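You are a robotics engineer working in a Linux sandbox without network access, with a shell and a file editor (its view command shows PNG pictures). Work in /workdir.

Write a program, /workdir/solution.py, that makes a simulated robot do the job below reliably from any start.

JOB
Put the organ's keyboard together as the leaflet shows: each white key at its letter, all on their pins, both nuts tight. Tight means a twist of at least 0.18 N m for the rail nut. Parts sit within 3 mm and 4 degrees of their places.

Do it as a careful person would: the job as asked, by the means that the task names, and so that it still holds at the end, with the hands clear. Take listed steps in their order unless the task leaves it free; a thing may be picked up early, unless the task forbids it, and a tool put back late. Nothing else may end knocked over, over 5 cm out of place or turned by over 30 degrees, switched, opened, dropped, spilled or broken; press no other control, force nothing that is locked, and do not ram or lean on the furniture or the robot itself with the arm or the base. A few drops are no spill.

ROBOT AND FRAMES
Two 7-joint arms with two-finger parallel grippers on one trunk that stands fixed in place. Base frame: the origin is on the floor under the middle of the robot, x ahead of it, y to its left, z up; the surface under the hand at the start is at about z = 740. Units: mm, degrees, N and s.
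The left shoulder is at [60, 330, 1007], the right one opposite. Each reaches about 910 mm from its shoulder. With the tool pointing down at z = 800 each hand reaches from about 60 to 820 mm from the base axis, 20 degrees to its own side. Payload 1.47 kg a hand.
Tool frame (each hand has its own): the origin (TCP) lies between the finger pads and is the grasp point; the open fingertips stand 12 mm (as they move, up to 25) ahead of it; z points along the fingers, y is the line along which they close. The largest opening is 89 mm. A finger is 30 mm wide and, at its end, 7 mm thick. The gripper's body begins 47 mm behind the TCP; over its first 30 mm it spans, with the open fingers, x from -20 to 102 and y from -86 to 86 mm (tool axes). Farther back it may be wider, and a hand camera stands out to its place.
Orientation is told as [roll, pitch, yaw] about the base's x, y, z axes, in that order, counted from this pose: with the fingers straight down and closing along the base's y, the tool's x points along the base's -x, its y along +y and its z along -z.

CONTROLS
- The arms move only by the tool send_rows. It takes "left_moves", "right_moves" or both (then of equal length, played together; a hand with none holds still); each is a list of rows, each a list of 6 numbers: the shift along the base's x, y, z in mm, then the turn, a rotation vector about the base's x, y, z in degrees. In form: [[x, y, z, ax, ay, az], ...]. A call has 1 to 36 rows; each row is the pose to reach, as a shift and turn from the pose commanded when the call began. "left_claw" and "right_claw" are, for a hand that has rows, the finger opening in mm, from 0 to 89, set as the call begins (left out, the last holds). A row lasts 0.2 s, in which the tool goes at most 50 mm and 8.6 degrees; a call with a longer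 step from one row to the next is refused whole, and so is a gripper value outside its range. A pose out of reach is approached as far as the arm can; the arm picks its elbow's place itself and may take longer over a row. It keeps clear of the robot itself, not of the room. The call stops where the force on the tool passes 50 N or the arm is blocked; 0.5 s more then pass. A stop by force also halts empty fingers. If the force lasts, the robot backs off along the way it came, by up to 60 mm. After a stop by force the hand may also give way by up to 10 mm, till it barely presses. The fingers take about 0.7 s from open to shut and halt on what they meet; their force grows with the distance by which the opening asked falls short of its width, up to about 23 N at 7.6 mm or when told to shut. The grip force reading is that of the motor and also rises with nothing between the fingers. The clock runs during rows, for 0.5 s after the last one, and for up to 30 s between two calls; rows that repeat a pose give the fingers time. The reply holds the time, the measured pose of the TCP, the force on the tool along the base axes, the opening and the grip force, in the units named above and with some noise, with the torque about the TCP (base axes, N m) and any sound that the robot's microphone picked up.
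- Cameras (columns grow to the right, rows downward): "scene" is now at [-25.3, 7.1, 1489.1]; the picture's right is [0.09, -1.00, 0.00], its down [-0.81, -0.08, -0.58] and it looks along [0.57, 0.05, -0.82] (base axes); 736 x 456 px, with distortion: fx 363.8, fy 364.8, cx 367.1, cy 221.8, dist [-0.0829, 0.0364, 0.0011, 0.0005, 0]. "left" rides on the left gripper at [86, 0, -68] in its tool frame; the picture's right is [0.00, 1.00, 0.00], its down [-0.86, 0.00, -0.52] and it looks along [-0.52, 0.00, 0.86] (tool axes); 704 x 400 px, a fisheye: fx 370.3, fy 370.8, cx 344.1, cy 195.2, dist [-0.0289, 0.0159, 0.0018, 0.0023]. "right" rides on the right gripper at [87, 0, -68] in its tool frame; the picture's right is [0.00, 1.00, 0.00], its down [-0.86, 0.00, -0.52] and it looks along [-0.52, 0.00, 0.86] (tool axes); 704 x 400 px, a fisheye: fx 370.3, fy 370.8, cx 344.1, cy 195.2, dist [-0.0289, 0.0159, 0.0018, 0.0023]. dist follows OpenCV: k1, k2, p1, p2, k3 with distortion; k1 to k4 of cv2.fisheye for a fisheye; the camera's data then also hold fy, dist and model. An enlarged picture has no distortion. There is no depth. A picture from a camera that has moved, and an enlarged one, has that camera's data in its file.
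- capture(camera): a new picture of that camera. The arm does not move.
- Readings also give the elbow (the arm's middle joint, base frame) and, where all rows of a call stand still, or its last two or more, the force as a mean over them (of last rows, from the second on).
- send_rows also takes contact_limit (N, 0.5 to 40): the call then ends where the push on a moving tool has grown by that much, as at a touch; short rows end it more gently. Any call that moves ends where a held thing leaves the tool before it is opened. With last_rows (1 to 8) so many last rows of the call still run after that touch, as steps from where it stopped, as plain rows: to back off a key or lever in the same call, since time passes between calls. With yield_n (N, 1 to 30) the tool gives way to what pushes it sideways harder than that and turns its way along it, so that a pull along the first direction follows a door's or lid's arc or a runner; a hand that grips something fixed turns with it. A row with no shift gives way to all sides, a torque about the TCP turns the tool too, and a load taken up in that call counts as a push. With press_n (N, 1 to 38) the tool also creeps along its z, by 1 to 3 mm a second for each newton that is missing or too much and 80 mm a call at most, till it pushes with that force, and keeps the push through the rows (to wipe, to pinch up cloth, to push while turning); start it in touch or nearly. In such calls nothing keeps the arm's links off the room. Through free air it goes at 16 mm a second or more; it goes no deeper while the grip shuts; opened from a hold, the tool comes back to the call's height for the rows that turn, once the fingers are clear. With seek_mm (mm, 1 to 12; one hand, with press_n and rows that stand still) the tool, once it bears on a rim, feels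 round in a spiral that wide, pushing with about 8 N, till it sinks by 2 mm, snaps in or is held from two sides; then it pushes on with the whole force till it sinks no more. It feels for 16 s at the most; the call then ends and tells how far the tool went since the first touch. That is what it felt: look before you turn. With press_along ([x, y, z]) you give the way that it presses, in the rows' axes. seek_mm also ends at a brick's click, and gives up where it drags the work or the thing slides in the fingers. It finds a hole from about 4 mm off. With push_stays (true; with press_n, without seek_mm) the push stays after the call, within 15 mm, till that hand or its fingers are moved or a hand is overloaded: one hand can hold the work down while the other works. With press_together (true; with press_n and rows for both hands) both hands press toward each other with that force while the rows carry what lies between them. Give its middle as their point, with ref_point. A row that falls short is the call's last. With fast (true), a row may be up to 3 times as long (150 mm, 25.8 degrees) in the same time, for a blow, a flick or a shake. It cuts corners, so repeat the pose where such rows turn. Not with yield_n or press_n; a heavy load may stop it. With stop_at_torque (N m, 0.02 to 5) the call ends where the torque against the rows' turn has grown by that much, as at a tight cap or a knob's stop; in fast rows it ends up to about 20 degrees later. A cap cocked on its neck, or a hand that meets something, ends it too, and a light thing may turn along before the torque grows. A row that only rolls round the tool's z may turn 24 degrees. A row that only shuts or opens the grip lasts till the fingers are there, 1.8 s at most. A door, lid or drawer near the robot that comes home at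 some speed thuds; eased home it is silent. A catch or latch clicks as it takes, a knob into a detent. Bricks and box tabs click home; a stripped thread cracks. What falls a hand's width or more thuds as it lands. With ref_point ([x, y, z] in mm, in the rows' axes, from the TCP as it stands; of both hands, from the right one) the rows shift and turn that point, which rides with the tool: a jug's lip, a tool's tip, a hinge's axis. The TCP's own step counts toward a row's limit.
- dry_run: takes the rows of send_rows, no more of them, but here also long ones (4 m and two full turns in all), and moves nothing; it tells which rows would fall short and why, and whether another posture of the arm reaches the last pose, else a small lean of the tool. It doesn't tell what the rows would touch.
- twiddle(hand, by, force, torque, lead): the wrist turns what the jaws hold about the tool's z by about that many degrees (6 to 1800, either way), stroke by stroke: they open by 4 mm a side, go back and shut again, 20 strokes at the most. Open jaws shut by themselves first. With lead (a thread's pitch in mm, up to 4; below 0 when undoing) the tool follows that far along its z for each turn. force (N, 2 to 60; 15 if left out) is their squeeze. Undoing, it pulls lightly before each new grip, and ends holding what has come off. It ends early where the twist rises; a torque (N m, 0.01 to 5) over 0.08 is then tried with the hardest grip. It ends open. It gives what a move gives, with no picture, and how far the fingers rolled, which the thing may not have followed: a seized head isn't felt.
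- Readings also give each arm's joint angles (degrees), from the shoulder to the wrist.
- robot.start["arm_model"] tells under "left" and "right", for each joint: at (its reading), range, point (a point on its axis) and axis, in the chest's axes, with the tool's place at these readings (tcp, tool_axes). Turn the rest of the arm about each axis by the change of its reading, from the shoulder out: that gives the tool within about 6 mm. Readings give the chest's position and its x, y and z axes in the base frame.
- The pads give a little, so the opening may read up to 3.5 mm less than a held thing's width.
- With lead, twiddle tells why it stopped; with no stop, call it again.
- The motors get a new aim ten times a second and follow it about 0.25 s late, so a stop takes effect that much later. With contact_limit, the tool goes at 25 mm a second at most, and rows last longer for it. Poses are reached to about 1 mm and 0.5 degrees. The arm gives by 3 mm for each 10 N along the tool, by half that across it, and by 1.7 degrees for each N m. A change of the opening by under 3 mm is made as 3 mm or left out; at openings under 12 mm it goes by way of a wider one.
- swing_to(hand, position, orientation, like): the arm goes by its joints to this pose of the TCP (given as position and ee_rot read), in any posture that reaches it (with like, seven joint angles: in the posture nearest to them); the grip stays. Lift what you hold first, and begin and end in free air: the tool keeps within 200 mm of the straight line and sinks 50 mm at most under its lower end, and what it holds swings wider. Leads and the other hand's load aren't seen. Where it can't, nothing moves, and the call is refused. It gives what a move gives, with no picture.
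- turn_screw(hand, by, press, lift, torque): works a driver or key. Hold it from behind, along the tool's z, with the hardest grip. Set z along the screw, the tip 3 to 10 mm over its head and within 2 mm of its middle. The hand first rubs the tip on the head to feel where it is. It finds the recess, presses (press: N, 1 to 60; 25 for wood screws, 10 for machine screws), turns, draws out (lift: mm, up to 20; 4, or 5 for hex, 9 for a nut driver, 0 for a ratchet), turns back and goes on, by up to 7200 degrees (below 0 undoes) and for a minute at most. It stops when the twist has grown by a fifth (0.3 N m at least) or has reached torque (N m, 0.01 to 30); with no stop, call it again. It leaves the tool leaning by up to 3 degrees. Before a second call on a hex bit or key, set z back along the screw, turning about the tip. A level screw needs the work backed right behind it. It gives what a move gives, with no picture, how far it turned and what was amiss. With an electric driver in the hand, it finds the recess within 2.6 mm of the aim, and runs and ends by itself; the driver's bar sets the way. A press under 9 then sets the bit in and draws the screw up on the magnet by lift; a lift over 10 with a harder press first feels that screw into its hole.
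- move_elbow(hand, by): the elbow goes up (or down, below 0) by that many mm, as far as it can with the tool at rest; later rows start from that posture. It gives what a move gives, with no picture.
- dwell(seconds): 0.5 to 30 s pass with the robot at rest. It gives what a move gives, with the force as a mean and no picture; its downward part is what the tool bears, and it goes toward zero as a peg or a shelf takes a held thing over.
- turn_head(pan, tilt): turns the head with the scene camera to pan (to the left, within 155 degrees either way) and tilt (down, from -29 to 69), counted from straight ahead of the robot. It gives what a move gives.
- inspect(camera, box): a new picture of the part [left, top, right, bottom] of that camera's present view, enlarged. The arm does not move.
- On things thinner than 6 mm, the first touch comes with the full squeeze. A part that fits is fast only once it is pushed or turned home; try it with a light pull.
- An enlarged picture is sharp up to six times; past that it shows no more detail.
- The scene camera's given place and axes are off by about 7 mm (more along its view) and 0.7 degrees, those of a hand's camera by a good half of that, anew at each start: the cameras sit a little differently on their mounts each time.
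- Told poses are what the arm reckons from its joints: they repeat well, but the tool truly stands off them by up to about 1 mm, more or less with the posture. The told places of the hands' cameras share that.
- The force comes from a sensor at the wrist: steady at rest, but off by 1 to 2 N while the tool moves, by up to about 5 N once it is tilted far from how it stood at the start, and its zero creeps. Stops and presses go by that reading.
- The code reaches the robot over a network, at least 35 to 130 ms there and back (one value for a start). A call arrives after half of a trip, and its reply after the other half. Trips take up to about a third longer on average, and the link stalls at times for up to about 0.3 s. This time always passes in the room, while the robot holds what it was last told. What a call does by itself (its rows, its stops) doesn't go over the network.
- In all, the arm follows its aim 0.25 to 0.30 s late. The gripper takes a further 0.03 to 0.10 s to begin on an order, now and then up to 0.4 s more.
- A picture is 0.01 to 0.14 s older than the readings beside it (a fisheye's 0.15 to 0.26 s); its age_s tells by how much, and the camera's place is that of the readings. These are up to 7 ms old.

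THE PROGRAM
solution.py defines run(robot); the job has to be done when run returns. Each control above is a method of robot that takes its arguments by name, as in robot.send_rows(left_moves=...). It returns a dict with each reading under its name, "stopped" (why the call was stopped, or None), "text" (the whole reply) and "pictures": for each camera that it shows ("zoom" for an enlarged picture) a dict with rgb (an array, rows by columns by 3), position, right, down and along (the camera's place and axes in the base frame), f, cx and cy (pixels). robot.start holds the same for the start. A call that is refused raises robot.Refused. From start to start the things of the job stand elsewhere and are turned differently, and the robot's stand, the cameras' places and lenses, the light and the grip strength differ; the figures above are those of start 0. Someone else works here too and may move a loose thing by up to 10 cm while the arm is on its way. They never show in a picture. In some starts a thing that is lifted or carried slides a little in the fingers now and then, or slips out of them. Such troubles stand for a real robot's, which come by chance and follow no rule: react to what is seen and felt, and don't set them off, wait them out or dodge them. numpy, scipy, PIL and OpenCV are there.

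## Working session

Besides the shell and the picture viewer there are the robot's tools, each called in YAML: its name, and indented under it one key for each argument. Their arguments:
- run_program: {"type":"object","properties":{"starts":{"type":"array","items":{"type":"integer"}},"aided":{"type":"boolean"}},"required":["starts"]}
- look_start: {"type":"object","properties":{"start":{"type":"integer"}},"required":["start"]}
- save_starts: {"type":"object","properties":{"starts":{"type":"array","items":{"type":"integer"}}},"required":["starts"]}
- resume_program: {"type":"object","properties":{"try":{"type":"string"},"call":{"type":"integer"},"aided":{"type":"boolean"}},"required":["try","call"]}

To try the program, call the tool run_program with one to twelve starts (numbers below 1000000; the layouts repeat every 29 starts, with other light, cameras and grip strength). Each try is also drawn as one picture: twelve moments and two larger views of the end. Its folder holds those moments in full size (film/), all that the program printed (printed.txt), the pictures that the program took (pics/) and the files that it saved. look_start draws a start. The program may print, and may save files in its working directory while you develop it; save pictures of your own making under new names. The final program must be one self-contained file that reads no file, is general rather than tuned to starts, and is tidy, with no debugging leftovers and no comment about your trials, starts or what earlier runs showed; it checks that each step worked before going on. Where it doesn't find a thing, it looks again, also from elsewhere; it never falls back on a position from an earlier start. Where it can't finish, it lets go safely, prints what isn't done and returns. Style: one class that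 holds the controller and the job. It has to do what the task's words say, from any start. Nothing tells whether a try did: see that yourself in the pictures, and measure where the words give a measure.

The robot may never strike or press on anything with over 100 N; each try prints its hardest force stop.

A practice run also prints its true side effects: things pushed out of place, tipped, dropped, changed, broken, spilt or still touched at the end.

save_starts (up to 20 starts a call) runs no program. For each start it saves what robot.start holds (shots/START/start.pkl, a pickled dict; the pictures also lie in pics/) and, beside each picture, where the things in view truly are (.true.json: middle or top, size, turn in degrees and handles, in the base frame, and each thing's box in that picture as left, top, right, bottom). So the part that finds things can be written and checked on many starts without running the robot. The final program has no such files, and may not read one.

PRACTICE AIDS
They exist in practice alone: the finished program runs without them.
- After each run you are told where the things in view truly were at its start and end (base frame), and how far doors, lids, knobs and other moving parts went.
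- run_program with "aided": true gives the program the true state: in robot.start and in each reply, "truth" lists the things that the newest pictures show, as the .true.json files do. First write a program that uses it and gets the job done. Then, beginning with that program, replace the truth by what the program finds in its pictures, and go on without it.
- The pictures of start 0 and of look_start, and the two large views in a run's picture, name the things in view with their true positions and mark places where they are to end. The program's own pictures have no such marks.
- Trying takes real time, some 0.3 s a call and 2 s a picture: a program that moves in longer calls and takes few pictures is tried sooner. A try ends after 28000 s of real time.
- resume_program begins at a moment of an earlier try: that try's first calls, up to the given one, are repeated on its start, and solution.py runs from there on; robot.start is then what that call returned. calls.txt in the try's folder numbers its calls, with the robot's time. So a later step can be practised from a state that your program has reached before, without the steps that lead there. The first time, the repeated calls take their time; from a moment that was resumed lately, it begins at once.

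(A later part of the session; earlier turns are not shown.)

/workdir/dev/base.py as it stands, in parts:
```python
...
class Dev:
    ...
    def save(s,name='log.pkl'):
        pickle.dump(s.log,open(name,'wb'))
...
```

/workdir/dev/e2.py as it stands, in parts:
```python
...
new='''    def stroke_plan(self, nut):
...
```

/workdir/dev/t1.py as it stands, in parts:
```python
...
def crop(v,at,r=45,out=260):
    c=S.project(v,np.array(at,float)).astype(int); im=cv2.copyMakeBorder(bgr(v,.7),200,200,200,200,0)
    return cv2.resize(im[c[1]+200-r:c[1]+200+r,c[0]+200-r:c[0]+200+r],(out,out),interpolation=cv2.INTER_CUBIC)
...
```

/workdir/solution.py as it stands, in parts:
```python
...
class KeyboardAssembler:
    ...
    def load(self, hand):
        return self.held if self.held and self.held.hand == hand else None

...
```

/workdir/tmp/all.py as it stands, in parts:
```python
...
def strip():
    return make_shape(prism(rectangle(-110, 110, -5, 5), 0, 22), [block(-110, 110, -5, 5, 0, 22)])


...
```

```bash
cd /workdir && sed -n 450,892p src/f_job.py
```

```text
        tool, fingers = place @ grip, gripper(round(width + 4.5))
        if not (reaches(hand, tool, spare) and reaches(hand, raised(tool, seat.entry + 20), spare)):
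            return None
        heights = span(0, min(seat.engaged - 3, 17), 1)
        lowest = bisect.bisect(heights, False, key=lambda height: gap(fingers, raised(tool, height), room) > 0.6)
        return heights[lowest] if lowest < len(heights) else None

    def ways(self, name, side):
        """The hands and grips that get a part with this side up to its seat, or else nearer to upright."""
        if side:
            return turnings(name, side)
        seat = next(seat for seat in self.seats if seat.name == name and not seat.part)
        room, ways = self.room(self.loose), []
        for hand, grip in itertools.product(SHOULDERS, grips_for(name, 0)):
            options = []
            for pose, roll in itertools.product(seat.poses if abs(grip.pitch) <= 25 and grip.cost <= 38 else (),
                                                seat.rolls):
                pose = rolled(pose, roll, KINDS[name].shape.middle)
                height = self.release_height(seat, hand, grip.pose, grip.width, self.bed @ pose, room, 10)
                if height is not None:
                    cost = height + roll ** 2 + self.strain(hand, self.bed @ pose @ grip.pose)
                    options.append(Record(hand=hand, grip=grip, pose=pose, cost=cost))
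            ways += sorted(options, key=lambda way: way.cost)[:1]
        return sorted(ways, key=lambda way: way.cost + way.grip.cost)

    def direct_plan(self, part, ways, room):
        """The cheapest way to take a part by one of the ways that get it on, or None."""
        best = None
        for way in ways:
            if best and way.cost + way.grip.cost >= best.cost:
                break
            for spin in spins_for(part.name, way.grip.side):
                if plan := self.approach(way.hand, part, way.grip, room, spin):
                    plan.cost, plan.seat_pose = plan.cost + way.cost, way.pose
                    best = plan if best is None or plan.cost < best.cost else best
        return best

    def fetch_plan(self, part, side, room, others):
        """The cheapest way to take a part at all; a skew grip turns a bar on the table as the fingers close."""
        shape, best = KINDS[part.name].shape, None
        skews = () if part.name == 'nut' or lies_on_something(part) else (15, -15, 30, -30, 45, -45)
        turns = *spins_for(part.name, side, 10), *skews
        for grip, turn, hand in itertools.product(grips_for(part.name, side), turns, SHOULDERS):
            swept = np.linspace(0, turn, abs(turn) // 5 + 1)[1:] if skews else ()
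            if best and grip.cost + 5 * len(swept) >= best.cost:
                continue
            plan, pivot = self.approach(hand, part, grip, room, turn), side_frame(part.name, side) @ flat(grip.hold)
            if plan and (best is None or plan.cost < best.cost) and all(
                    gap(shape, raised(part.pose @ pivot @ flat(yaw=yaw) @ inverse(pivot), 3), others) > 2
                    for yaw in swept):
                best = plan
        return best

    def plan(self, parts, hands=tuple(SHOULDERS)):
        """The best way to take one of the parts, or None. The hands named are preferred."""
        room, ways = self.room(), functools.lru_cache(self.ways)
        choices = [(part, side) for part in parts for side in sides_up(part)]
        plans = []
        for (part, side), hand in itertools.product(choices, SHOULDERS):
            if plan := self.direct_plan(part, [way for way in ways(part.name, side) if way.hand == hand], room):
                plan.cost += 30 * (hand not in hands) + 30 * bool(side)
                plans.append(plan)
        if all(plan.cost > 110 for plan in plans):
            for part, side in choices:
                if plan := self.fetch_plan(part, side, room, self.room([part])):
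                    plan.cost += 110
                    plans.append(plan)
        return min(plans, key=lambda plan: plan.cost, default=None)

    def resting_place(self, side):
        """A free place for the held part with this side up, if possible one from which it gets on; or None.

        The pose is as far above the table as the fingers need.
        """
        held, room = self.held, self.room()
        fingers, tool = gripper(round(held.width + 12)), lying(held.name, side) @ held.grip
        drop = max(0, 1 - carry(tool, fingers.corners)[:, 2].min())
        if drop > 7:
            return None
        ways, options = self.ways(held.name, side), []
        for place in free_places(held.name, side, np.array([470, SHOULDERS[held.hand][1] / 3]), room):
            tool = raised(place, drop) @ held.grip
            if (reaches(held.hand, raised(tool, LOOK_HEIGHT)) and self.strain(held.hand, tool) == 0
                    and gap(fingers, raised(tool, 5), room) > 4):
                plan = self.direct_plan(Record(name=held.name, pose=place), ways, room)
                options.append((plan.cost - ways[0].cost - ways[0].grip.cost if plan else 999, raised(place, drop)))
                if options[-1][0] < 12 or len(options) > 60:
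                    break
        return min(options, key=lambda option: option[0])[1] if options else None

    def fingertip_plan(self, spots, spins, room):
        """The hand and tool pose that put the closed fingers' lowest edge on a spot, if possible near the first."""
        plans = []
        for spot, hand, pitch, spin in itertools.product(spots, SHOULDERS, PITCHES, spins):
            edge = (7.5 if spin % 180 else 15) * np.sign(pitch)
            tool = spot @ frame(turn=(0, pitch, 0)) @ DOWN @ flat(edge, 0, -tips_ahead(0), spin)
            if reaches(hand, tool) and reaches(hand, raised(tool, 35)):
                cost = abs(pitch) + sum(apart(self.aim[hand], tool)) / 10 + self.strain(hand, tool)
                plans.append(Record(hand=hand, tool=tool, cost=cost + 20 * np.sqrt(apart(spots[0], spot)[0])))
        for plan in sorted(plans, key=lambda each: each.cost):
            if gap(gripper(0), raised(plan.tool, 4), room) > 1.5:
                return plan
        raise Trouble('no fingertip can get there')

    def drag_plan(self, part):
        """A fingertip's pose on a part, and the shift that frees the part or at least takes it into the open."""
        shape, others = KINDS[part.name].shape, self.room([part])
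        top, neighbours = top_side(shape, part.pose), KDTree(others.points[:, :2])
        points = carry(part.pose, shape.middle + shape.size * np.r_[np.zeros((1, 3)), np.eye(3), -np.eye(3)] / 4)
        spots = [flat(x, y, top[np.hypot(*(top[:, :2] - (x, y)).T) < 15, 2].max(), yaw)
                 for x, y in dict.fromkeys(map(tuple, points[:, :2].round())) for yaw in range(0, 180, 15)]
        plan = self.fingertip_plan(spots, (0, 90, 180, 270), self.room())
        homeward = unit(((450, 0, 0) - centre_of(part)) * (1, 1, 0))

        def merit(shift):
            gaps = [min(gap(shape, shifted(part.pose, u * shift + (0, 0, 3)), others),
                        gap(gripper(0), shifted(plan.tool, u * shift), others)) for u in span(0.1, 1, 0.1)]
            moved = Record(name=part.name, pose=shifted(part.pose, shift))
            freed = min(gaps) > 0 and self.fetch_plan(moved, sides_up(part)[0], others, others) is not None
            openness = np.minimum(neighbours.query((top + shift)[:, :2])[0] / 60, 1).mean()
            detour = np.linalg.norm(shift) - shift @ homeward
            return np.minimum(gaps, 3).mean() + 3 * freed + 3 * openness - detour / 400

        shifts = [carry(flat(yaw=yaw), (length, 0, 0)) for length in (45, 100, 160) for yaw in range(0, 360, 15)]
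        plan.shift = max((each for each in shifts if reaches(plan.hand, shifted(plan.tool, each), 2)),
                         key=merit, default=10 * homeward)
        return plan

    # ---- handling one part

    def grasp(self, hand, name, grip, tool):
        """Feels its way to a tool pose and closes the fingers on a part."""
        opening = self.width(hand)
        if self.feel(hand, tool, 5) > 3:
            self.failed.append((hand, tool))
            raise Trouble(f'a finger landed on something by the {name} part')
        width = self.set_fingers(hand, 0)
        if abs(width - grip.width) > 2.2:
            self.failed.append((hand, tool))
            self.set_fingers(hand, opening)
            raise Trouble(f'the fingers closed to {width} mm, not on the {name} part')
        self.held = Record(name=name, hand=hand, grip=grip.pose, side=grip.side, width=width, measured=False)

    def pick_up(self, parts):
        """Takes one of the parts and lifts it clear; returns the plan it followed."""
        plan, looked = self.plan(parts), []
        while plan and plan.hand not in looked:
            looked.append(plan.hand)
            parts, name = [plan.part], plan.part.name
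            self.travel(plan.hand, drawn_back(plan.tool, LOOK_HEIGHT), LOOK_OPENING)
            self.sight(plan.hand, plan.part)
            if plan.part.name != name:
                raise Trouble(f'the key taken for {name} is {plan.part.name}')
            plan = self.plan(parts, [plan.hand])
        if plan is None:
            try:
                self.drag(parts[0])
            finally:
                self.lose(parts[0])
            raise Trouble(f'no hand could get round the {parts[0].name} part')
        self.travel(plan.hand, drawn_back(plan.tool, 40), plan.opening)
        self.forget(plan.part)
        try:
            self.grasp(plan.hand, plan.part.name, plan.grip, plan.tool)
        except Trouble:
            self.lose(plan.part)
            raise
        self.send(plan.hand, glide(plan.hand, self.aim[plan.hand], drawn_back(plan.tool, 42), 10))
        self.measure_held()
        return plan

    def drag(self, part):
        """Draws a part that the fingers cannot get round into the open, with a fingertip on its top."""
        plan = self.drag_plan(part)
        self.travel(plan.hand, raised(plan.tool, 30), 0)
        self.feel(plan.hand, raised(plan.tool, -6), 3)
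        start = self.aim[plan.hand]
        way = glide(plan.hand, start, shifted(start, plan.shift), max(3, np.linalg.norm(plan.shift) / 35))
        self.send(plan.hand, way, press_n=5, press_along=[0, 0, -1])

    def hand_over(self, grip):
        """The other hand takes the held bar with a grip on its next side."""
        name, giver, taker = self.held.name, self.held.hand, OTHER[self.held.hand]
        shape, room = KINDS[name].shape, self.room()
        turned = frame(turn=(-45 if taker == 'left' else 45, 0, 0)) @ flat(yaw=180) @ DOWN @ inverse(grip.pose)
        places = [shifted(turned, (x, y, TABLE + z) - carry(turned, shape.middle))
                  for z in (85, 110, 150) for x in (480, 440) for y in (0, 50, -50)]
        place = min(places, key=lambda each: sum(
            self.strain(hand, each @ pose) + 10 * max(0, 15 - gap(gripper(50), each @ pose, room))
            for hand, pose in ((giver, self.held.grip), (taker, grip.pose))) + 10 * max(0, 15 - gap(shape, each, room)))
        self.travel(giver, place @ self.held.grip)
        self.measure_held()
        if (grip := taking_over(giver, name, self.held.grip)) is None:
            return
        tool, back = self.held_pose() @ grip.pose, frame((0, 0, -75))
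        self.travel(taker, tool @ back, grip.width + 14)
        try:
            self.straight(taker, tool @ frame((0, 0, -35)), stride=15)
            self.grasp(taker, name, grip, tool)
            self.set_fingers(giver, self.width(giver) + 14)
        finally:
            empty = giver if self.load(taker) else taker
            self.straight(empty, self.aim[empty] @ back, stride=15)
        self.measure_held()

    def let_go(self, rise):
        """Opens the fingers a little and draws them up; returns the part as it was left."""
        hand, part = self.held.hand, self.unhold()
        self.set_fingers(hand, self.width(hand) + 4.5)
        self.send(hand, glide(hand, self.aim[hand], raised(self.aim[hand], rise), 12))
        return part

    def put_down(self):
        """Lays the held part on a free spot of the table, as nearly upright as the grip allows."""
        side, place = next(((side, place) for side in (0, 1, 3, 2) if (place := self.resting_place(side)) is not None),
                           (None, None))
        if place is None:
            raise Trouble(f'there is no room to put the {self.held.name} part down')
        held = self.held
        self.travel(held.hand, raised(place, 42) @ held.grip)
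        if held.measured:
            self.measure_held()
            self.travel(held.hand, raised(place, 42) @ held.grip)
        left = self.feel(held.hand, raised(place, -1.5) @ held.grip, 2.5)
        if left > 7 and held.measured:
            footprint = carry(place, KINDS[held.name].shape.skin[:, :3])[:, :2]
            self.clutter = np.r_[self.clutter, ring(footprint, TABLE + left)]
            raise Trouble(f'something lies where the {held.name} part was to be put down')
        part = self.let_go(45)
        if held.measured and side == held.side == 0:
            part.pose = flat(*part.pose[:2, 3], TABLE, yaw_of(part.pose))
            self.loose.append(part)
        else:
            self.lose(part)

    # ---- seating a part

    def line_up(self, seat, pose):
        """Holds the part above its seat; returns the organ's pose as seen from there, and the height to let go at."""
        held, hover = self.held, self.bed @ raised(pose, seat.entry + 14)
        for _ in range(3):
            self.travel(held.hand, hover @ held.grip)
            view = self.measure_held(carry(self.bed, BED.corners))
            height = self.release_height(seat, held.hand, held.grip, held.width, self.bed @ pose, self.room(), 0)
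            if height is not None and abs(misplaced(held.name, self.held_pose(), hover)).max() < 4:
                return self.bed_in(view), height
            if height is None:
                break
        raise Trouble(f'the {held.name} part has slid too far in the fingers')

    def slide_on(self, place, entry, height):
        """Lets the held part down over its pins or studs; a first touch is only the rim of a hole."""
        self.settle(raised(place, entry))
        target, left = raised(self.aim[self.held.hand], height - entry), np.inf
        for limit in (3, 6, 6, 6):
            before, left = left, self.feel(self.held.hand, target, limit)
            if left < 1.5 or left > before - 1:
                break

    def slot_in(self, place, height):
        """Works the strip into its slots: one end first, then along to that slot's back, then the other end."""
        hand, grip = self.held.hand, self.held.grip
        sign = -1 if grip[0, 3] > 0 else 1
        first_end = np.array([110 * sign, 0, 0])

        def pose(inward, across, up, tilt, swing):
            return nudged(place, np.array([-sign * inward, across, up, 0, sign * tilt, swing]), first_end)

        wiggle, low = np.sin(np.arange(25) * np.pi / 4), max(height, 15)
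        poses = [pose(4, 1.3 * wave, up, 3, 0) for wave, up in zip(wiggle, np.linspace(25, low, 25))]
        poses += [pose(inward, 0, low, 3, 0) for inward in np.linspace(4, -1.2, 6)]
        poses += [pose(-1.2, 0, low, tilt, 0.34 * wave) for wave, tilt in zip(wiggle, np.linspace(3, 0, 25))]
        self.settle(raised(poses[0], 3))
        self.send(hand, [each @ grip for each in poses + [pose(0, 0, height, 0, 0)] * 2], contact_limit=20)

    def put_on(self, seat, pose):
        """Lets the held part down on its seat, and lets go once it is seen to be well on its way."""
        hand, name = self.held.hand, self.held.name
        for nudge in ((0, 0), (-1, 0.6), (1, -0.6), (-1, -0.6), (1, 0.6)):
            bed, height = self.line_up(seat, pose)
            if name == 'strip':
                self.slot_in(bed @ pose @ flat(*nudge), height)
            else:
                self.slide_on(bed @ pose @ seat.bias @ flat(*nudge), seat.entry, height)
            self.measure_held()
            if misplaced(name, self.held_pose(), bed @ pose)[:, 2].max() < seat.engaged:
                seat.part = Record(name=name, pose=self.bed @ flat(*pose[:3, 3], yaw_of(pose)))
                self.let_go(45)
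                return
            self.straight(hand, raised(self.aim[hand], 25), stride=8)
        raise Trouble(f'the {seat.label} does not slide down')

    def height_at(self, spot):
        """Feels with a fingertip how far above a spot the surface is; a part that hangs is helped down gently."""
        plan = self.fingertip_plan([spot], (0, 180), self.room())
        self.travel(plan.hand, raised(plan.tool, 30), 0)
        for limit in (3, 7):
            self.feel(plan.hand, raised(plan.tool, -6), limit)
            if (height := self.tool(plan.hand)[2, 3] - plan.tool[2, 3]) < 2.5:
                break
        self.straight(plan.hand, raised(plan.tool, 30), stride=15)
        return height

    def check_seated(self, seat):
        if any(abs(self.height_at(self.bed @ probe)) > 2.8 for probe in seat.probes):
            self.lose(seat.part)
            raise Trouble(f'the {seat.label} does not sit right')

    # ---- the nuts

    def stroke_plan(self, nut):
        """The hand, grip and sweep for turning a nut in strokes; the tool leans if the stud is far off."""
        room, best = self.room([nut]), None
        for sweep, grip, spin, hand in itertools.product((120, 90, 60), grips_for('nut', 0), spins_for('nut', 0),
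                                                         SHOULDERS):
            cost, start = grip.cost + (120 - sweep) / 3, flat(yaw=spin) @ grip.pose
            if best and cost >= best.cost or abs(grip.pitch) > 25:
                continue
            tools = [nut.pose @ threaded(turn) @ start for turn in span(0, sweep, 15)]
            twists = [twist_of(hand, tool) for tool in tools]
            cost += max(self.strain(hand, tool) for tool in tools) + abs(np.mean(twists)) / 50
            if (np.ptp(twists) < 180 and (best is None or cost < best.cost) and reaches(hand, raised(tools[0], 46))
                    and all(reaches(hand, tool) and gap(gripper(NUT_OPENING), tool, room) > 0.5 for tool in tools)):
                best = Record(nut=nut, hand=hand, grip=start, width=grip.width, sweep=sweep, cost=cost)
        if best is None:
            raise Trouble('no hand can turn the nut')
        return best

    def stroke(self, plan, place, pace, twist=None):
        """Turns a nut by pace degrees a row and goes back open; tells whether it resisted with the twist given."""
        hand, sweep = plan.hand, min(plan.sweep, 36 * pace)
        idle = self.twist(hand)
        if abs(self.set_fingers(hand, 0) - plan.width) > 3:
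            self.set_fingers(hand, NUT_OPENING)
            self.lose(plan.nut)
            raise Trouble('the fingers do not close on the nut')
        limit = {'stop_at_torque': max(0.04, twist + idle - self.twist(hand))} if twist else {}
        stopped = self.send(hand, [place @ threaded(turn) @ plan.grip for turn in span(0, sweep, pace)[1:]], **limit)
        turned = np.clip(-yaw_of(self.aim[hand] @ inverse(place @ plan.grip)), 1, sweep)
        self.set_fingers(hand, NUT_OPENING)
        self.move(hand, [place @ threaded(turn) @ plan.grip for turn in span(0, turned, 8)[-2::-1]])
        return 'torque' in (stopped or '')

    def tighten(self, nut):
        """Runs a nut down in strokes until it holds more than the twist wanted.

        The arm springs back from a quick stop and may undo the nut again. So the fingers then turn on
        till they ride over the knurl, and only a slow stroke counts as the proof.
        """
        nut.pose = raised(nut.pose, TABLE + RAIL_TOP - nut.pose[2, 3])
        plan = self.stroke_plan(nut)
        hand = plan.hand
        self.travel(hand, raised(nut.pose @ plan.grip, 46), NUT_OPENING)
        place = self.bed_in(self.close_up(hand, carry(self.bed, BED.corners))) @ inverse(self.bed) @ nut.pose
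        if self.feel(hand, place @ plan.grip, 5) > 3:
            self.failed.append((hand, place @ plan.grip))
            raise Trouble('a finger landed on something by the nut')
        for _ in range(10 * 360 // plan.sweep):
            if self.stroke(plan, place, 6, self.TIGHT):
                for _ in range(0, 240, plan.sweep):
                    self.stroke(plan, place, 6)
                if self.stroke(plan, place, 1.5, self.TIGHT):
                    self.rise(hand, 130)
                    return
        self.lose(nut)
        raise Trouble('the nut does not get tight')

    # ---- the job

    def recover(self):
        """Backs off from whatever went wrong, lays down what is held, and finds what is lost."""
        if self.held or self.lost:
            for hand in SHOULDERS:
                self.rise(hand, 115)
        if self.held:
            self.put_down()
        for hand in {hand for hand, _ in self.failed}:
            self.park(hand)
        self.account_for_parts()

    def bring_part(self, seat):
        """Gets a part onto a seat, or a step nearer to it. Parts that lie on others or on the organ go first."""
        parts = [part for part in self.loose if part.name == seat.name]
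        leeway = 2.5, 2.5, 7 if seat.name == 'nut' else 2.5
        for part, pose in itertools.product(parts, seat.poses):
            if (abs(misplaced(seat.name, part.pose, self.bed @ pose)) < leeway).all():
                self.forget(part)
                seat.part = Record(name=seat.name, pose=self.bed @ pose)
                return
        parts = [part for part in self.loose if lies_on_something(part)] or parts
        if not parts:
            raise Trouble(f'no {seat.name} part is in sight')
        plan = self.pick_up(parts)
        if plan.seat_pose is not None and plan.part.name == seat.name:
            self.put_on(seat, plan.seat_pose)
            return
        held = self.held
        if held.side and held.name != 'nut' and (grip := taking_over(held.hand, held.name, held.grip)):
            self.hand_over(grip)
        self.put_down()

    def complete(self, seat):
        self.failed = []
        if not self.missing() or seat.name in self.missing():
            self.leads = self.look_around()
        for _ in range(self.ATTEMPTS):
            try:
                self.recover()
                if not seat.part:
                    self.bring_part(seat)
                if seat.part:
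                    self.tighten(seat.part) if seat.name == 'nut' else self.check_seated(seat)
                    return
            except self.setbacks as trouble:
                print(f'{seat.label}: {trouble}')
        raise Trouble(f'the {seat.label} could not be fitted')

    def withdraw(self):
        """Sets down whatever is still held, right where it is, and takes the hands away."""
        if self.held:
            hand = self.held.hand
            with contextlib.suppress(*self.setbacks):
                self.feel(hand, raised(self.aim[hand], TABLE + 10 - self.aim[hand][2, 3]), 2.5)
        if self.held:
            self.let_go(45)
        for hand in SHOULDERS:
            with contextlib.suppress(*self.setbacks):
                self.park(hand)

    def run(self):
        try:
            self.get_bearings()
            while self.steps:
                self.complete(self.steps[0])
                del self.steps[0]
        except self.setbacks as trouble:
            print(f'Giving up: {trouble}. Not done: {", ".join(dict.fromkeys(seat.label for seat in self.steps))}.')
        with contextlib.suppress(*self.setbacks):
            self.withdraw()


def run(robot):
    KeyboardAssembler(robot).run()
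```

View /workdir/runs/050_start117/film.png

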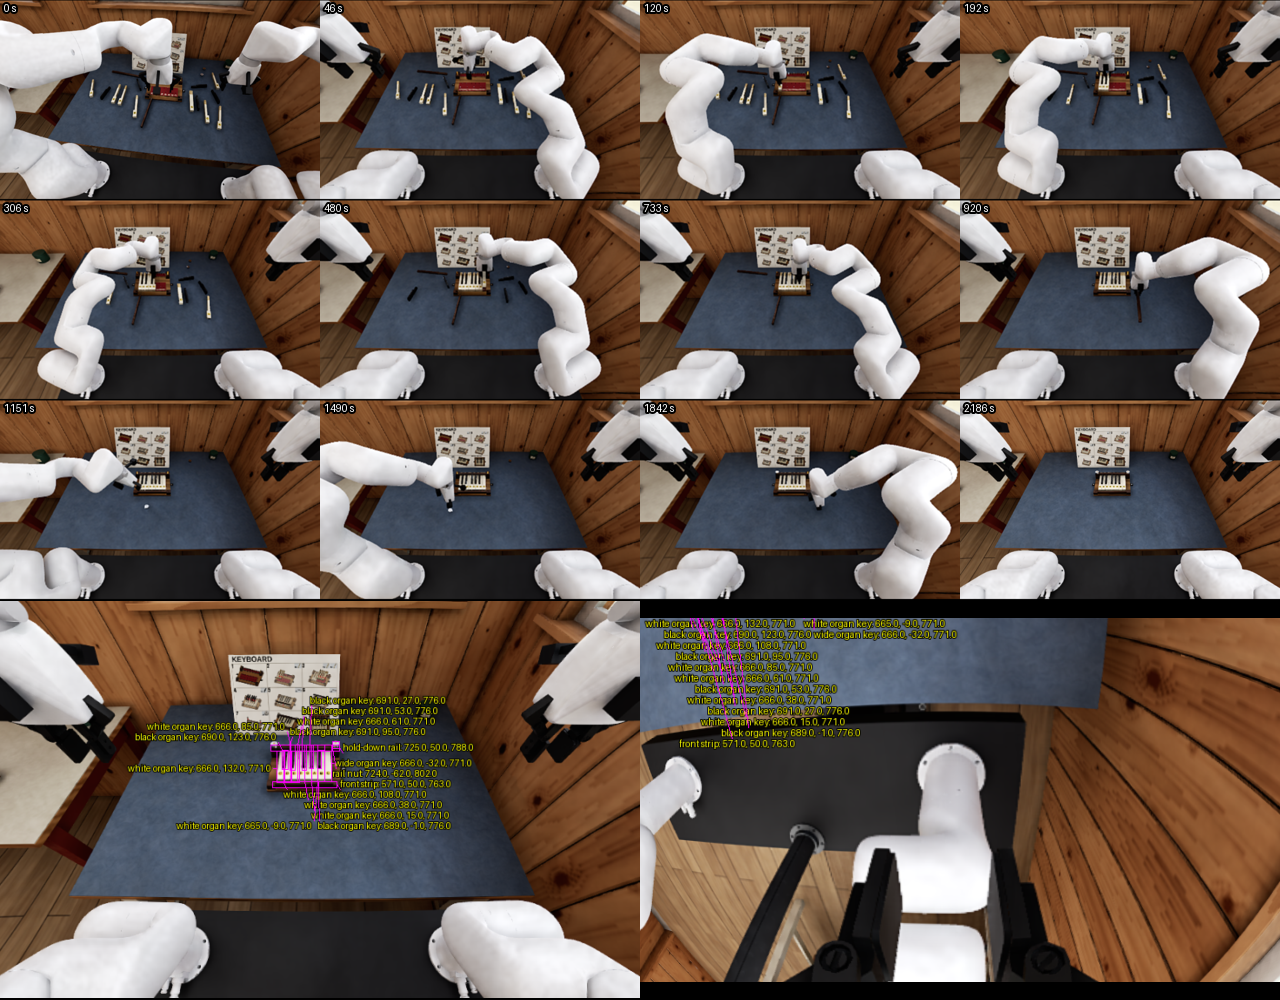

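```bash
cd /workdir && python3 - <<'E'
from PIL import Image, ImageDraw
import glob
ds=sorted(glob.glob('runs/050_start*/'),key=lambda d:int(d.split('start')[1].strip('/')))
S=Image.new('RGB',(4*480,3*330))
for k,d in enumerate(ds):
    f=sorted(glob.glob(d+'film/*.png'))[-1]
    im=Image.open(f).convert('RGB')
    w,h=im.size
    c=im.crop((int(w*.37),int(h*.29),int(w*.61),int(h*.56))).resize((480,330),Image.LANCZOS)
    ImageDraw.Draw(c).text((5,5),d,fill='yellow')
    S.paste(c,((k%4)*480,(k//4)*330))
print(im.size)
S.save('/tmp/ends.png')
E
tail -30 runs/050_start53/calls.txt | cut -c1-260; ls runs/050_start53/pics | tail -6
```

```text
(640, 400)
696 1460.8 s send_rows
697 1462.5 s send_rows
698 1463.5 s send_rows
699 1464.5 s send_rows
700 1465.8 s send_rows
701 1467.7 s send_rows
702 1469.8 s swing_to
703 1472.1 s swing_to
704 1473.9 s send_rows
705 1474.0 s inspect
706 1478.9 s send_rows
707 1480.0 s send_rows
708 1481.0 s send_rows
709 1482.1 s send_rows
710 1483.1 s send_rows
711 1484.4 s send_rows
712 1489.0 s send_rows
713 1490.1 s send_rows
714 1493.9 s send_rows
715 1495.0 s send_rows
716 1499.6 s send_rows
717 1500.6 s send_rows
718 1504.5 s send_rows
719 1505.5 s send_rows
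720 1507.9 s send_rows
721 1508.9 s send_rows
722 1510.0 s send_rows
723 1511.2 s send_rows
724 1513.0 s send_rows
725 1515.1 s swing_to
643_zoom.json
643_zoom.png
742_zoom.json
742_zoom.png
765_zoom.json
765_zoom.png
```

View /tmp/ends.png

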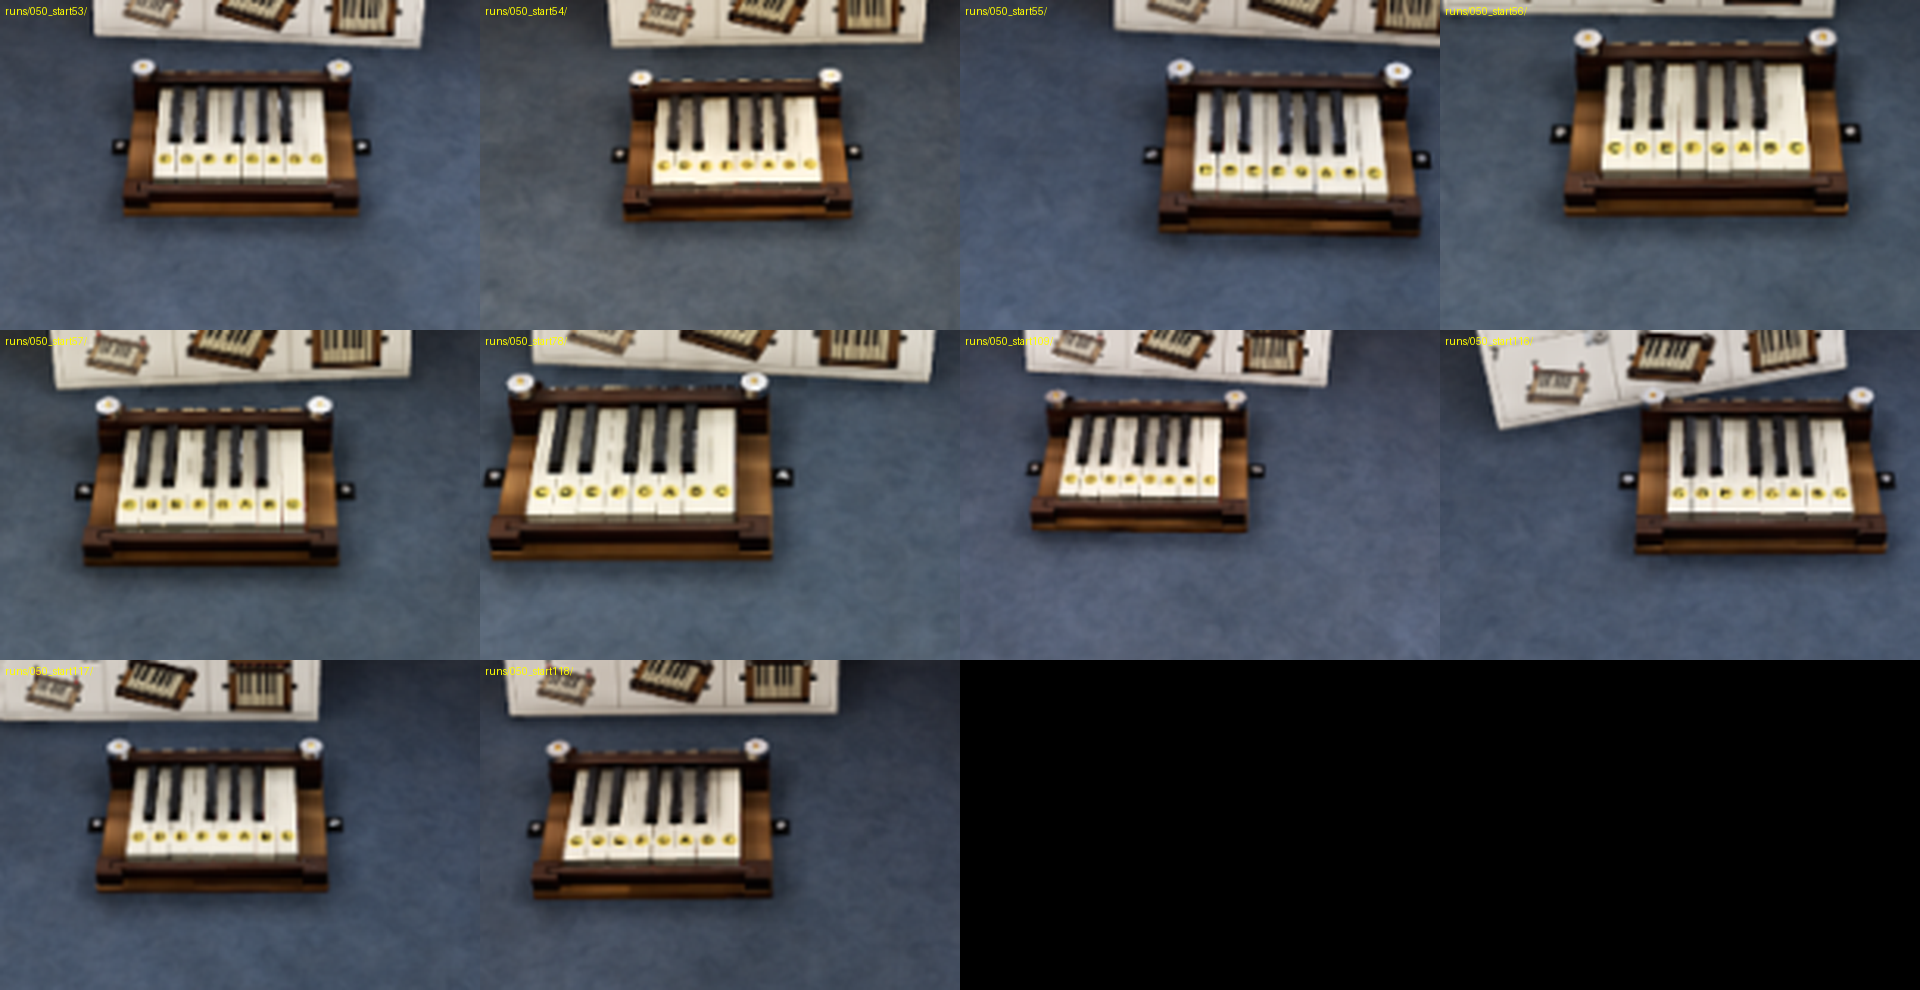

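```bash
cd /workdir && cat runs/050_start53/pics/765_zoom.json; echo; cat runs/050_start53/pics/000_left.json; echo; python3 -c "
from PIL import Image
import glob,collections
print(collections.Counter(Image.open(f).size for f in glob.glob('runs/050_start53/pics/*zoom.png')))"; cat src/c_vision.py
```

```text
{"position": [724.0, -26.9, 940.4], "right": [1.0, -0.0064, 0.003], "down": [-0.007, -0.8592, 0.5116], "along": [-0.0006, -0.5116, -0.8592], "f": 356.4, "cx": 482.8, "cy": 537.5, "age_s": 0.191}
{"position": [367.9, 87.0, 1120.1], "right": [0.0036, 1.0, 0.0018], "down": [0.856, -0.0039, 0.517], "along": [0.517, -0.0003, -0.856], "f": 370.3, "cx": 344.1, "cy": 195.2, "fy": 370.8, "dist": [-0.0289, 0.0159, 0.0018, 0.0023], "model": "fisheye", "age_s": 0.197}
Counter({(704, 704): 90, (736, 454): 7})


# ---------------------------------------------------------------- fitting models to pictures

def make_view(picture, hands=()):
    """An undistorted picture, its camera, and the grippers that may be in it as (shape, pose)."""
    return Record(rgb=np.asarray(picture['rgb'], np.float32), f=picture['f'], hands=hands,
                  centre=np.array([picture['cx'], picture['cy']]),
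                  pose=from_axes(picture['position'], picture['right'], picture['down'], picture['along']))


def stitch(views, f):
    """One picture from several that were taken from one place; later ones lie on top."""
    whole = views[0]
    size = np.ceil(np.array(whole.rgb.shape[1::-1]) * f / whole.f).astype(int)
    result = Record(rgb=np.zeros((size[1], size[0], 3), np.float32), f=f, hands=whole.hands,
                    centre=whole.centre * f / whole.f, pose=whole.pose)
    for view in views:
        warp = np.c_[np.eye(2) * f / view.f, result.centre - view.centre * f / view.f]
        inside = np.pad(np.ones(np.subtract(view.rgb.shape[:2], 6), np.uint8), 3)
        covered = cv2.warpAffine(inside, warp, size, flags=cv2.INTER_NEAREST) > 0
        result.rgb[covered] = cv2.warpAffine(view.rgb, warp, size, flags=cv2.INTER_CUBIC)[covered]
    result.rgb.clip(0, 255, out=result.rgb)
    return result


def to_pixels(view, in_camera):
    return view.f * in_camera[..., :2] / np.maximum(in_camera[..., 2:], 1) + view.centre


def project(view, points):
    return to_pixels(view, carry(inverse(view.pose), points))


def on_level(view, pixels, z):
    rays = np.c_[(np.asarray(pixels, float) - view.centre) / view.f, np.ones(len(pixels))] @ view.pose[:3, :3].T
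    return view.pose[:3, 3] + rays * (z - view.pose[2, 3]) / np.minimum(rays[:, 2:], -1e-3)


def sample(image, pixels):
    pixels = pixels.astype(np.float32)
    return cv2.remap(image, pixels[..., 0], pixels[..., 1], cv2.INTER_LINEAR, borderMode=cv2.BORDER_REPLICATE)


def in_picture(view, pixels, border=0):
    return ((pixels >= border) & (pixels < np.subtract(view.rgb.shape[1::-1], border + 1))).all(-1)


def hidden(view, points, things):
    """Which points lie behind the solids of the things, given as (shape, pose)."""
    covered = np.zeros(len(points), bool)
    for shape, pose in things:
        back = inverse(pose)
        local, eye = carry(back, points), carry(back, view.pose[:3, 3])
        for planes in shape.planes:
            depth = local @ planes[:, :3].T + planes[:, 3] + 0.15
            slope = (eye - local) @ planes[:, :3].T
            cut = -depth / np.where(abs(slope) < 1e-9, 1e-9, slope)
            enter, leave = np.where(slope < 0, cut, 0).max(1), np.where(slope >= 0, cut, 1).min(1)
            covered |= np.maximum(enter, 0) < np.minimum(leave, 1)
    return covered


def visible_edges(view, shape, pose, blockers):
    points = carry(pose, shape.points)
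    seen = in_picture(view, project(view, points), 4) & (carry(inverse(view.pose), points)[:, 2] > 20)
    seen[seen] = ~hidden(view, points[seen], [(shape, pose), *view.hands, *blockers])
    return shape.points[seen], shape.directions[seen]


def edge_normals(view, to_camera, points, directions):
    pixels = to_pixels(view, carry(to_camera, points))
    tangents = unit(to_pixels(view, carry(to_camera, points + 0.1 * directions)) - pixels + 1e-12)
    return pixels, tangents, tangents[:, ::-1] * (1, -1)


def edge_maps(rgb, blur):
    """How edge-like each pixel is, for eight directions of the edge's normal."""
    smooth = cv2.GaussianBlur(rgb, (0, 0), 1)
    light = smooth.mean(2) + 25
    dx, dy = (cv2.Sobel(smooth, -1, *order, scale=1 / 8) for order in ((1, 0), (0, 1)))
    xx, xy, yy = (dx * dx).sum(2), (dx * dy).sum(2), (dy * dy).sum(2)
    strength = np.sqrt(xx + yy) / light
    strength = strength ** 2 / (strength ** 2 + 0.07 ** 2)
    angle = np.arctan2(2 * xy, xx - yy) / 2
    return np.array([cv2.GaussianBlur(strength * np.cos(angle - k * np.pi / 8) ** 12, (0, 0), blur)
                     for k in range(8)], np.float32)


def search(views, shape, pose, blockers, offsets):
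    """The pose whose edges match best among all combinations of six lists of offsets."""
    shifts = np.array(list(itertools.product(*offsets[:3])), float)
    turns = np.array(list(itertools.product(*offsets[3:])), float)
    stride = max([np.diff(values[:2])[0] for values in offsets[:3] if len(values) > 1] + [1])
    scores = np.zeros((len(turns), len(shifts)))
    for view in views:
        points, directions = visible_edges(view, shape, pose, blockers)
        if len(points) < 8:
            continue
        every = slice(None, None, max(1, len(points) // 130))
        points, directions = points[every], directions[every]
        to_camera = inverse(view.pose) @ pose
        normals = edge_normals(view, to_camera, points, directions)[2]
        bins = np.rint(np.arctan2(normals[:, 1], normals[:, 0]) * 8 / np.pi).astype(int) % 8
        moved = (shifts @ to_camera[:3, :3].T).astype(np.float32)[:, None]
        turned = [carry(nudged(to_camera, np.r_[0, 0, 0, turn], shape.middle), points) for turn in turns]
        pixels = np.array([to_pixels(view, moved + each) for each in turned], np.float32)
        pixels = np.rint(pixels).clip(0, np.subtract(view.rgb.shape[1::-1], 1)).astype(np.int32)
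        (left, top), (right, bottom) = pixels.min((0, 1, 2)), pixels.max((0, 1, 2))
        scale = view.f / np.linalg.norm(carry(to_camera, points.mean(0)))
        maps = edge_maps(view.rgb[top:bottom + 1, left:right + 1], max(1.0, 0.5 * stride * scale))
        scores += maps[bins, pixels[..., 1] - top, pixels[..., 0] - left].mean(2)
    if not scores.any():
        return pose
    turn, shift = np.unravel_index(scores.argmax(), scores.shape)
    return nudged(pose, np.r_[shifts[shift], turns[turn]], shape.middle)


def nearest_edges(view, pixels, tangents, normals, reach):
    """Sub-pixel distance along each normal to a picture edge, and that edge's weight."""
    steps = np.arange(-reach - 2, reach + 2.1, 0.5)
    across = pixels[:, None] + steps[:, None] * normals[:, None]
    profile = np.mean([sample(view.rgb, across + k * tangents[:, None]) for k in range(-2, 3)], axis=0)
    slope = 2 * np.linalg.norm(ndimage.gaussian_filter1d(profile, 1.4, axis=1, order=1), axis=2)
    contrast = slope / (ndimage.gaussian_filter1d(profile.mean(2), 3, axis=1) + 30)
    peaks = (slope >= np.roll(slope, 1, 1)) & (slope > np.roll(slope, -1, 1)) & (abs(steps) <= reach)
    merit = np.where(peaks & (contrast > 0.025), np.sqrt(contrast) * np.exp(-(steps / reach) ** 2), 0)
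    row, best = np.arange(len(pixels)), merit.argmax(1).clip(1, len(steps) - 2)
    before, peak, after = (slope[row, best + k] for k in (-1, 0, 1))
    distance = steps[best] + 0.25 * ((before - after) / np.minimum(before - 2 * peak + after, -1e-6)).clip(-1, 1)
    return distance, np.minimum(contrast[row, best] / 0.1, 1) * (merit.max(1) > 0)


def edge_errors(view, shape, pose, points, directions, reach):
    """For model edge points: the distance to the picture's edge, its weight, and how the pose changes it."""
    to_camera = inverse(view.pose) @ pose
    pixels, tangents, normals = edge_normals(view, to_camera, points, directions)
    local = carry(to_camera, points)
    pull = np.c_[normals, -(normals * local[:, :2]).sum(1) / local[:, 2]] * view.f / local[:, 2:]
    pull = pull @ to_camera[:3, :3]
    jacobian = np.c_[pull, np.radians(np.cross(points - shape.middle, pull))]
    return *nearest_edges(view, pixels, tangents, normals, reach), jacobian


def fit(views, shape, pose, blockers, leeway, reaches=(6, 4, 3, 2, 2), expected=None):
    """Refines a pose on the pictures' edges. Leeway is its likely error from the expected pose.

    Returns the pose, the share of the visible model edges that the pictures bear out,
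    and how many edge points were visible.
    """
    expected = pose if expected is None else expected
    stiffness = np.diag(1 / np.square(leeway))
    for index, reach in enumerate((*reaches, 2)):
        if index in (0, len(reaches) - 1):
            edges = [(view, *visible_edges(view, shape, pose, blockers)) for view in views]
        errors = [edge_errors(view, shape, pose, points, directions, reach)
                  for view, points, directions in edges if len(points) >= 8]
        if not errors:
            return Record(pose=pose, support=0.0, seen=0)
        distance, weight, jacobian = (np.concatenate(column) for column in zip(*errors))
        if index == len(reaches):
            return Record(pose=pose, support=np.mean(weight * np.exp(-(distance / 0.9) ** 2)), seen=len(weight))
        weight = weight / (1 + (distance / (0.25 * reach)) ** 2) / 1.5
        drift = inverse(pose) @ expected
        drift = np.r_[carry(drift, shape.middle) - shape.middle, turn_of(drift)]
        change = np.linalg.solve(stiffness + jacobian.T @ (jacobian * weight[:, None]),
                                 stiffness @ drift + jacobian.T @ (weight * distance))
        pose = nudged(pose, change, shape.middle)
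```

```bash
cd /workdir && mkdir -p keep && cp solution.py keep/solution_050.py && cp -r src keep/src_050 && python3 - <<'E'
import json,glob,numpy as np,cv2
from PIL import Image
fs=[f for f in sorted(glob.glob('runs/050_start53/pics/*zoom.png')) if Image.open(f).size==(704,704)]
L=json.load(open('runs/050_start53/pics/000_left.json'))
tiles=[];shares=[]
for f in fs:
    j=json.load(open(f[:-4]+'.json')); im=np.array(Image.open(f).convert('RGB'))
    u,v=np.meshgrid(np.arange(704),np.arange(704))
    x,y=(u-j['cx'])/j['f'],(v-j['cy'])/j['f']; r=np.hypot(x,y)+1e-9; t=np.arctan(r)
    d=L['dist']; td=t*(1+d[0]*t**2+d[1]*t**4+d[2]*t**6+d[3]*t**8)
    px,py=L['f']*td*x/r+L['cx'],L['fy']*td*y/r+L['cy']
    ins=(px>=0)&(px<704)&(py>=0)&(py<400)
    shares.append(1-ins.mean())
    im[~ins]=(im[~ins]*0.5+np.array([110,0,0])).astype(np.uint8)
    cv2.putText(im,f.split('/')[-1][:3],(10,40),0,1.3,(255,255,0),3)
    tiles.append(cv2.resize(im,(320,320),interpolation=cv2.INTER_AREA))
print(len(fs),np.round(np.percentile(shares,[0,25,50,75,100]),2))
idx=[0,2,8,9,10,11,12,13,14,15,40,41,42,43,66,67,68,69,70,71,76,80,84,88]
T=[tiles[i] for i in idx]
Image.fromarray(np.vstack([np.hstack(T[r*6:r*6+6]) for r in range(4)])).save('/tmp/fov.png')
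E
```

```text
90 [0.   0.15 0.21 0.31 0.44]
```

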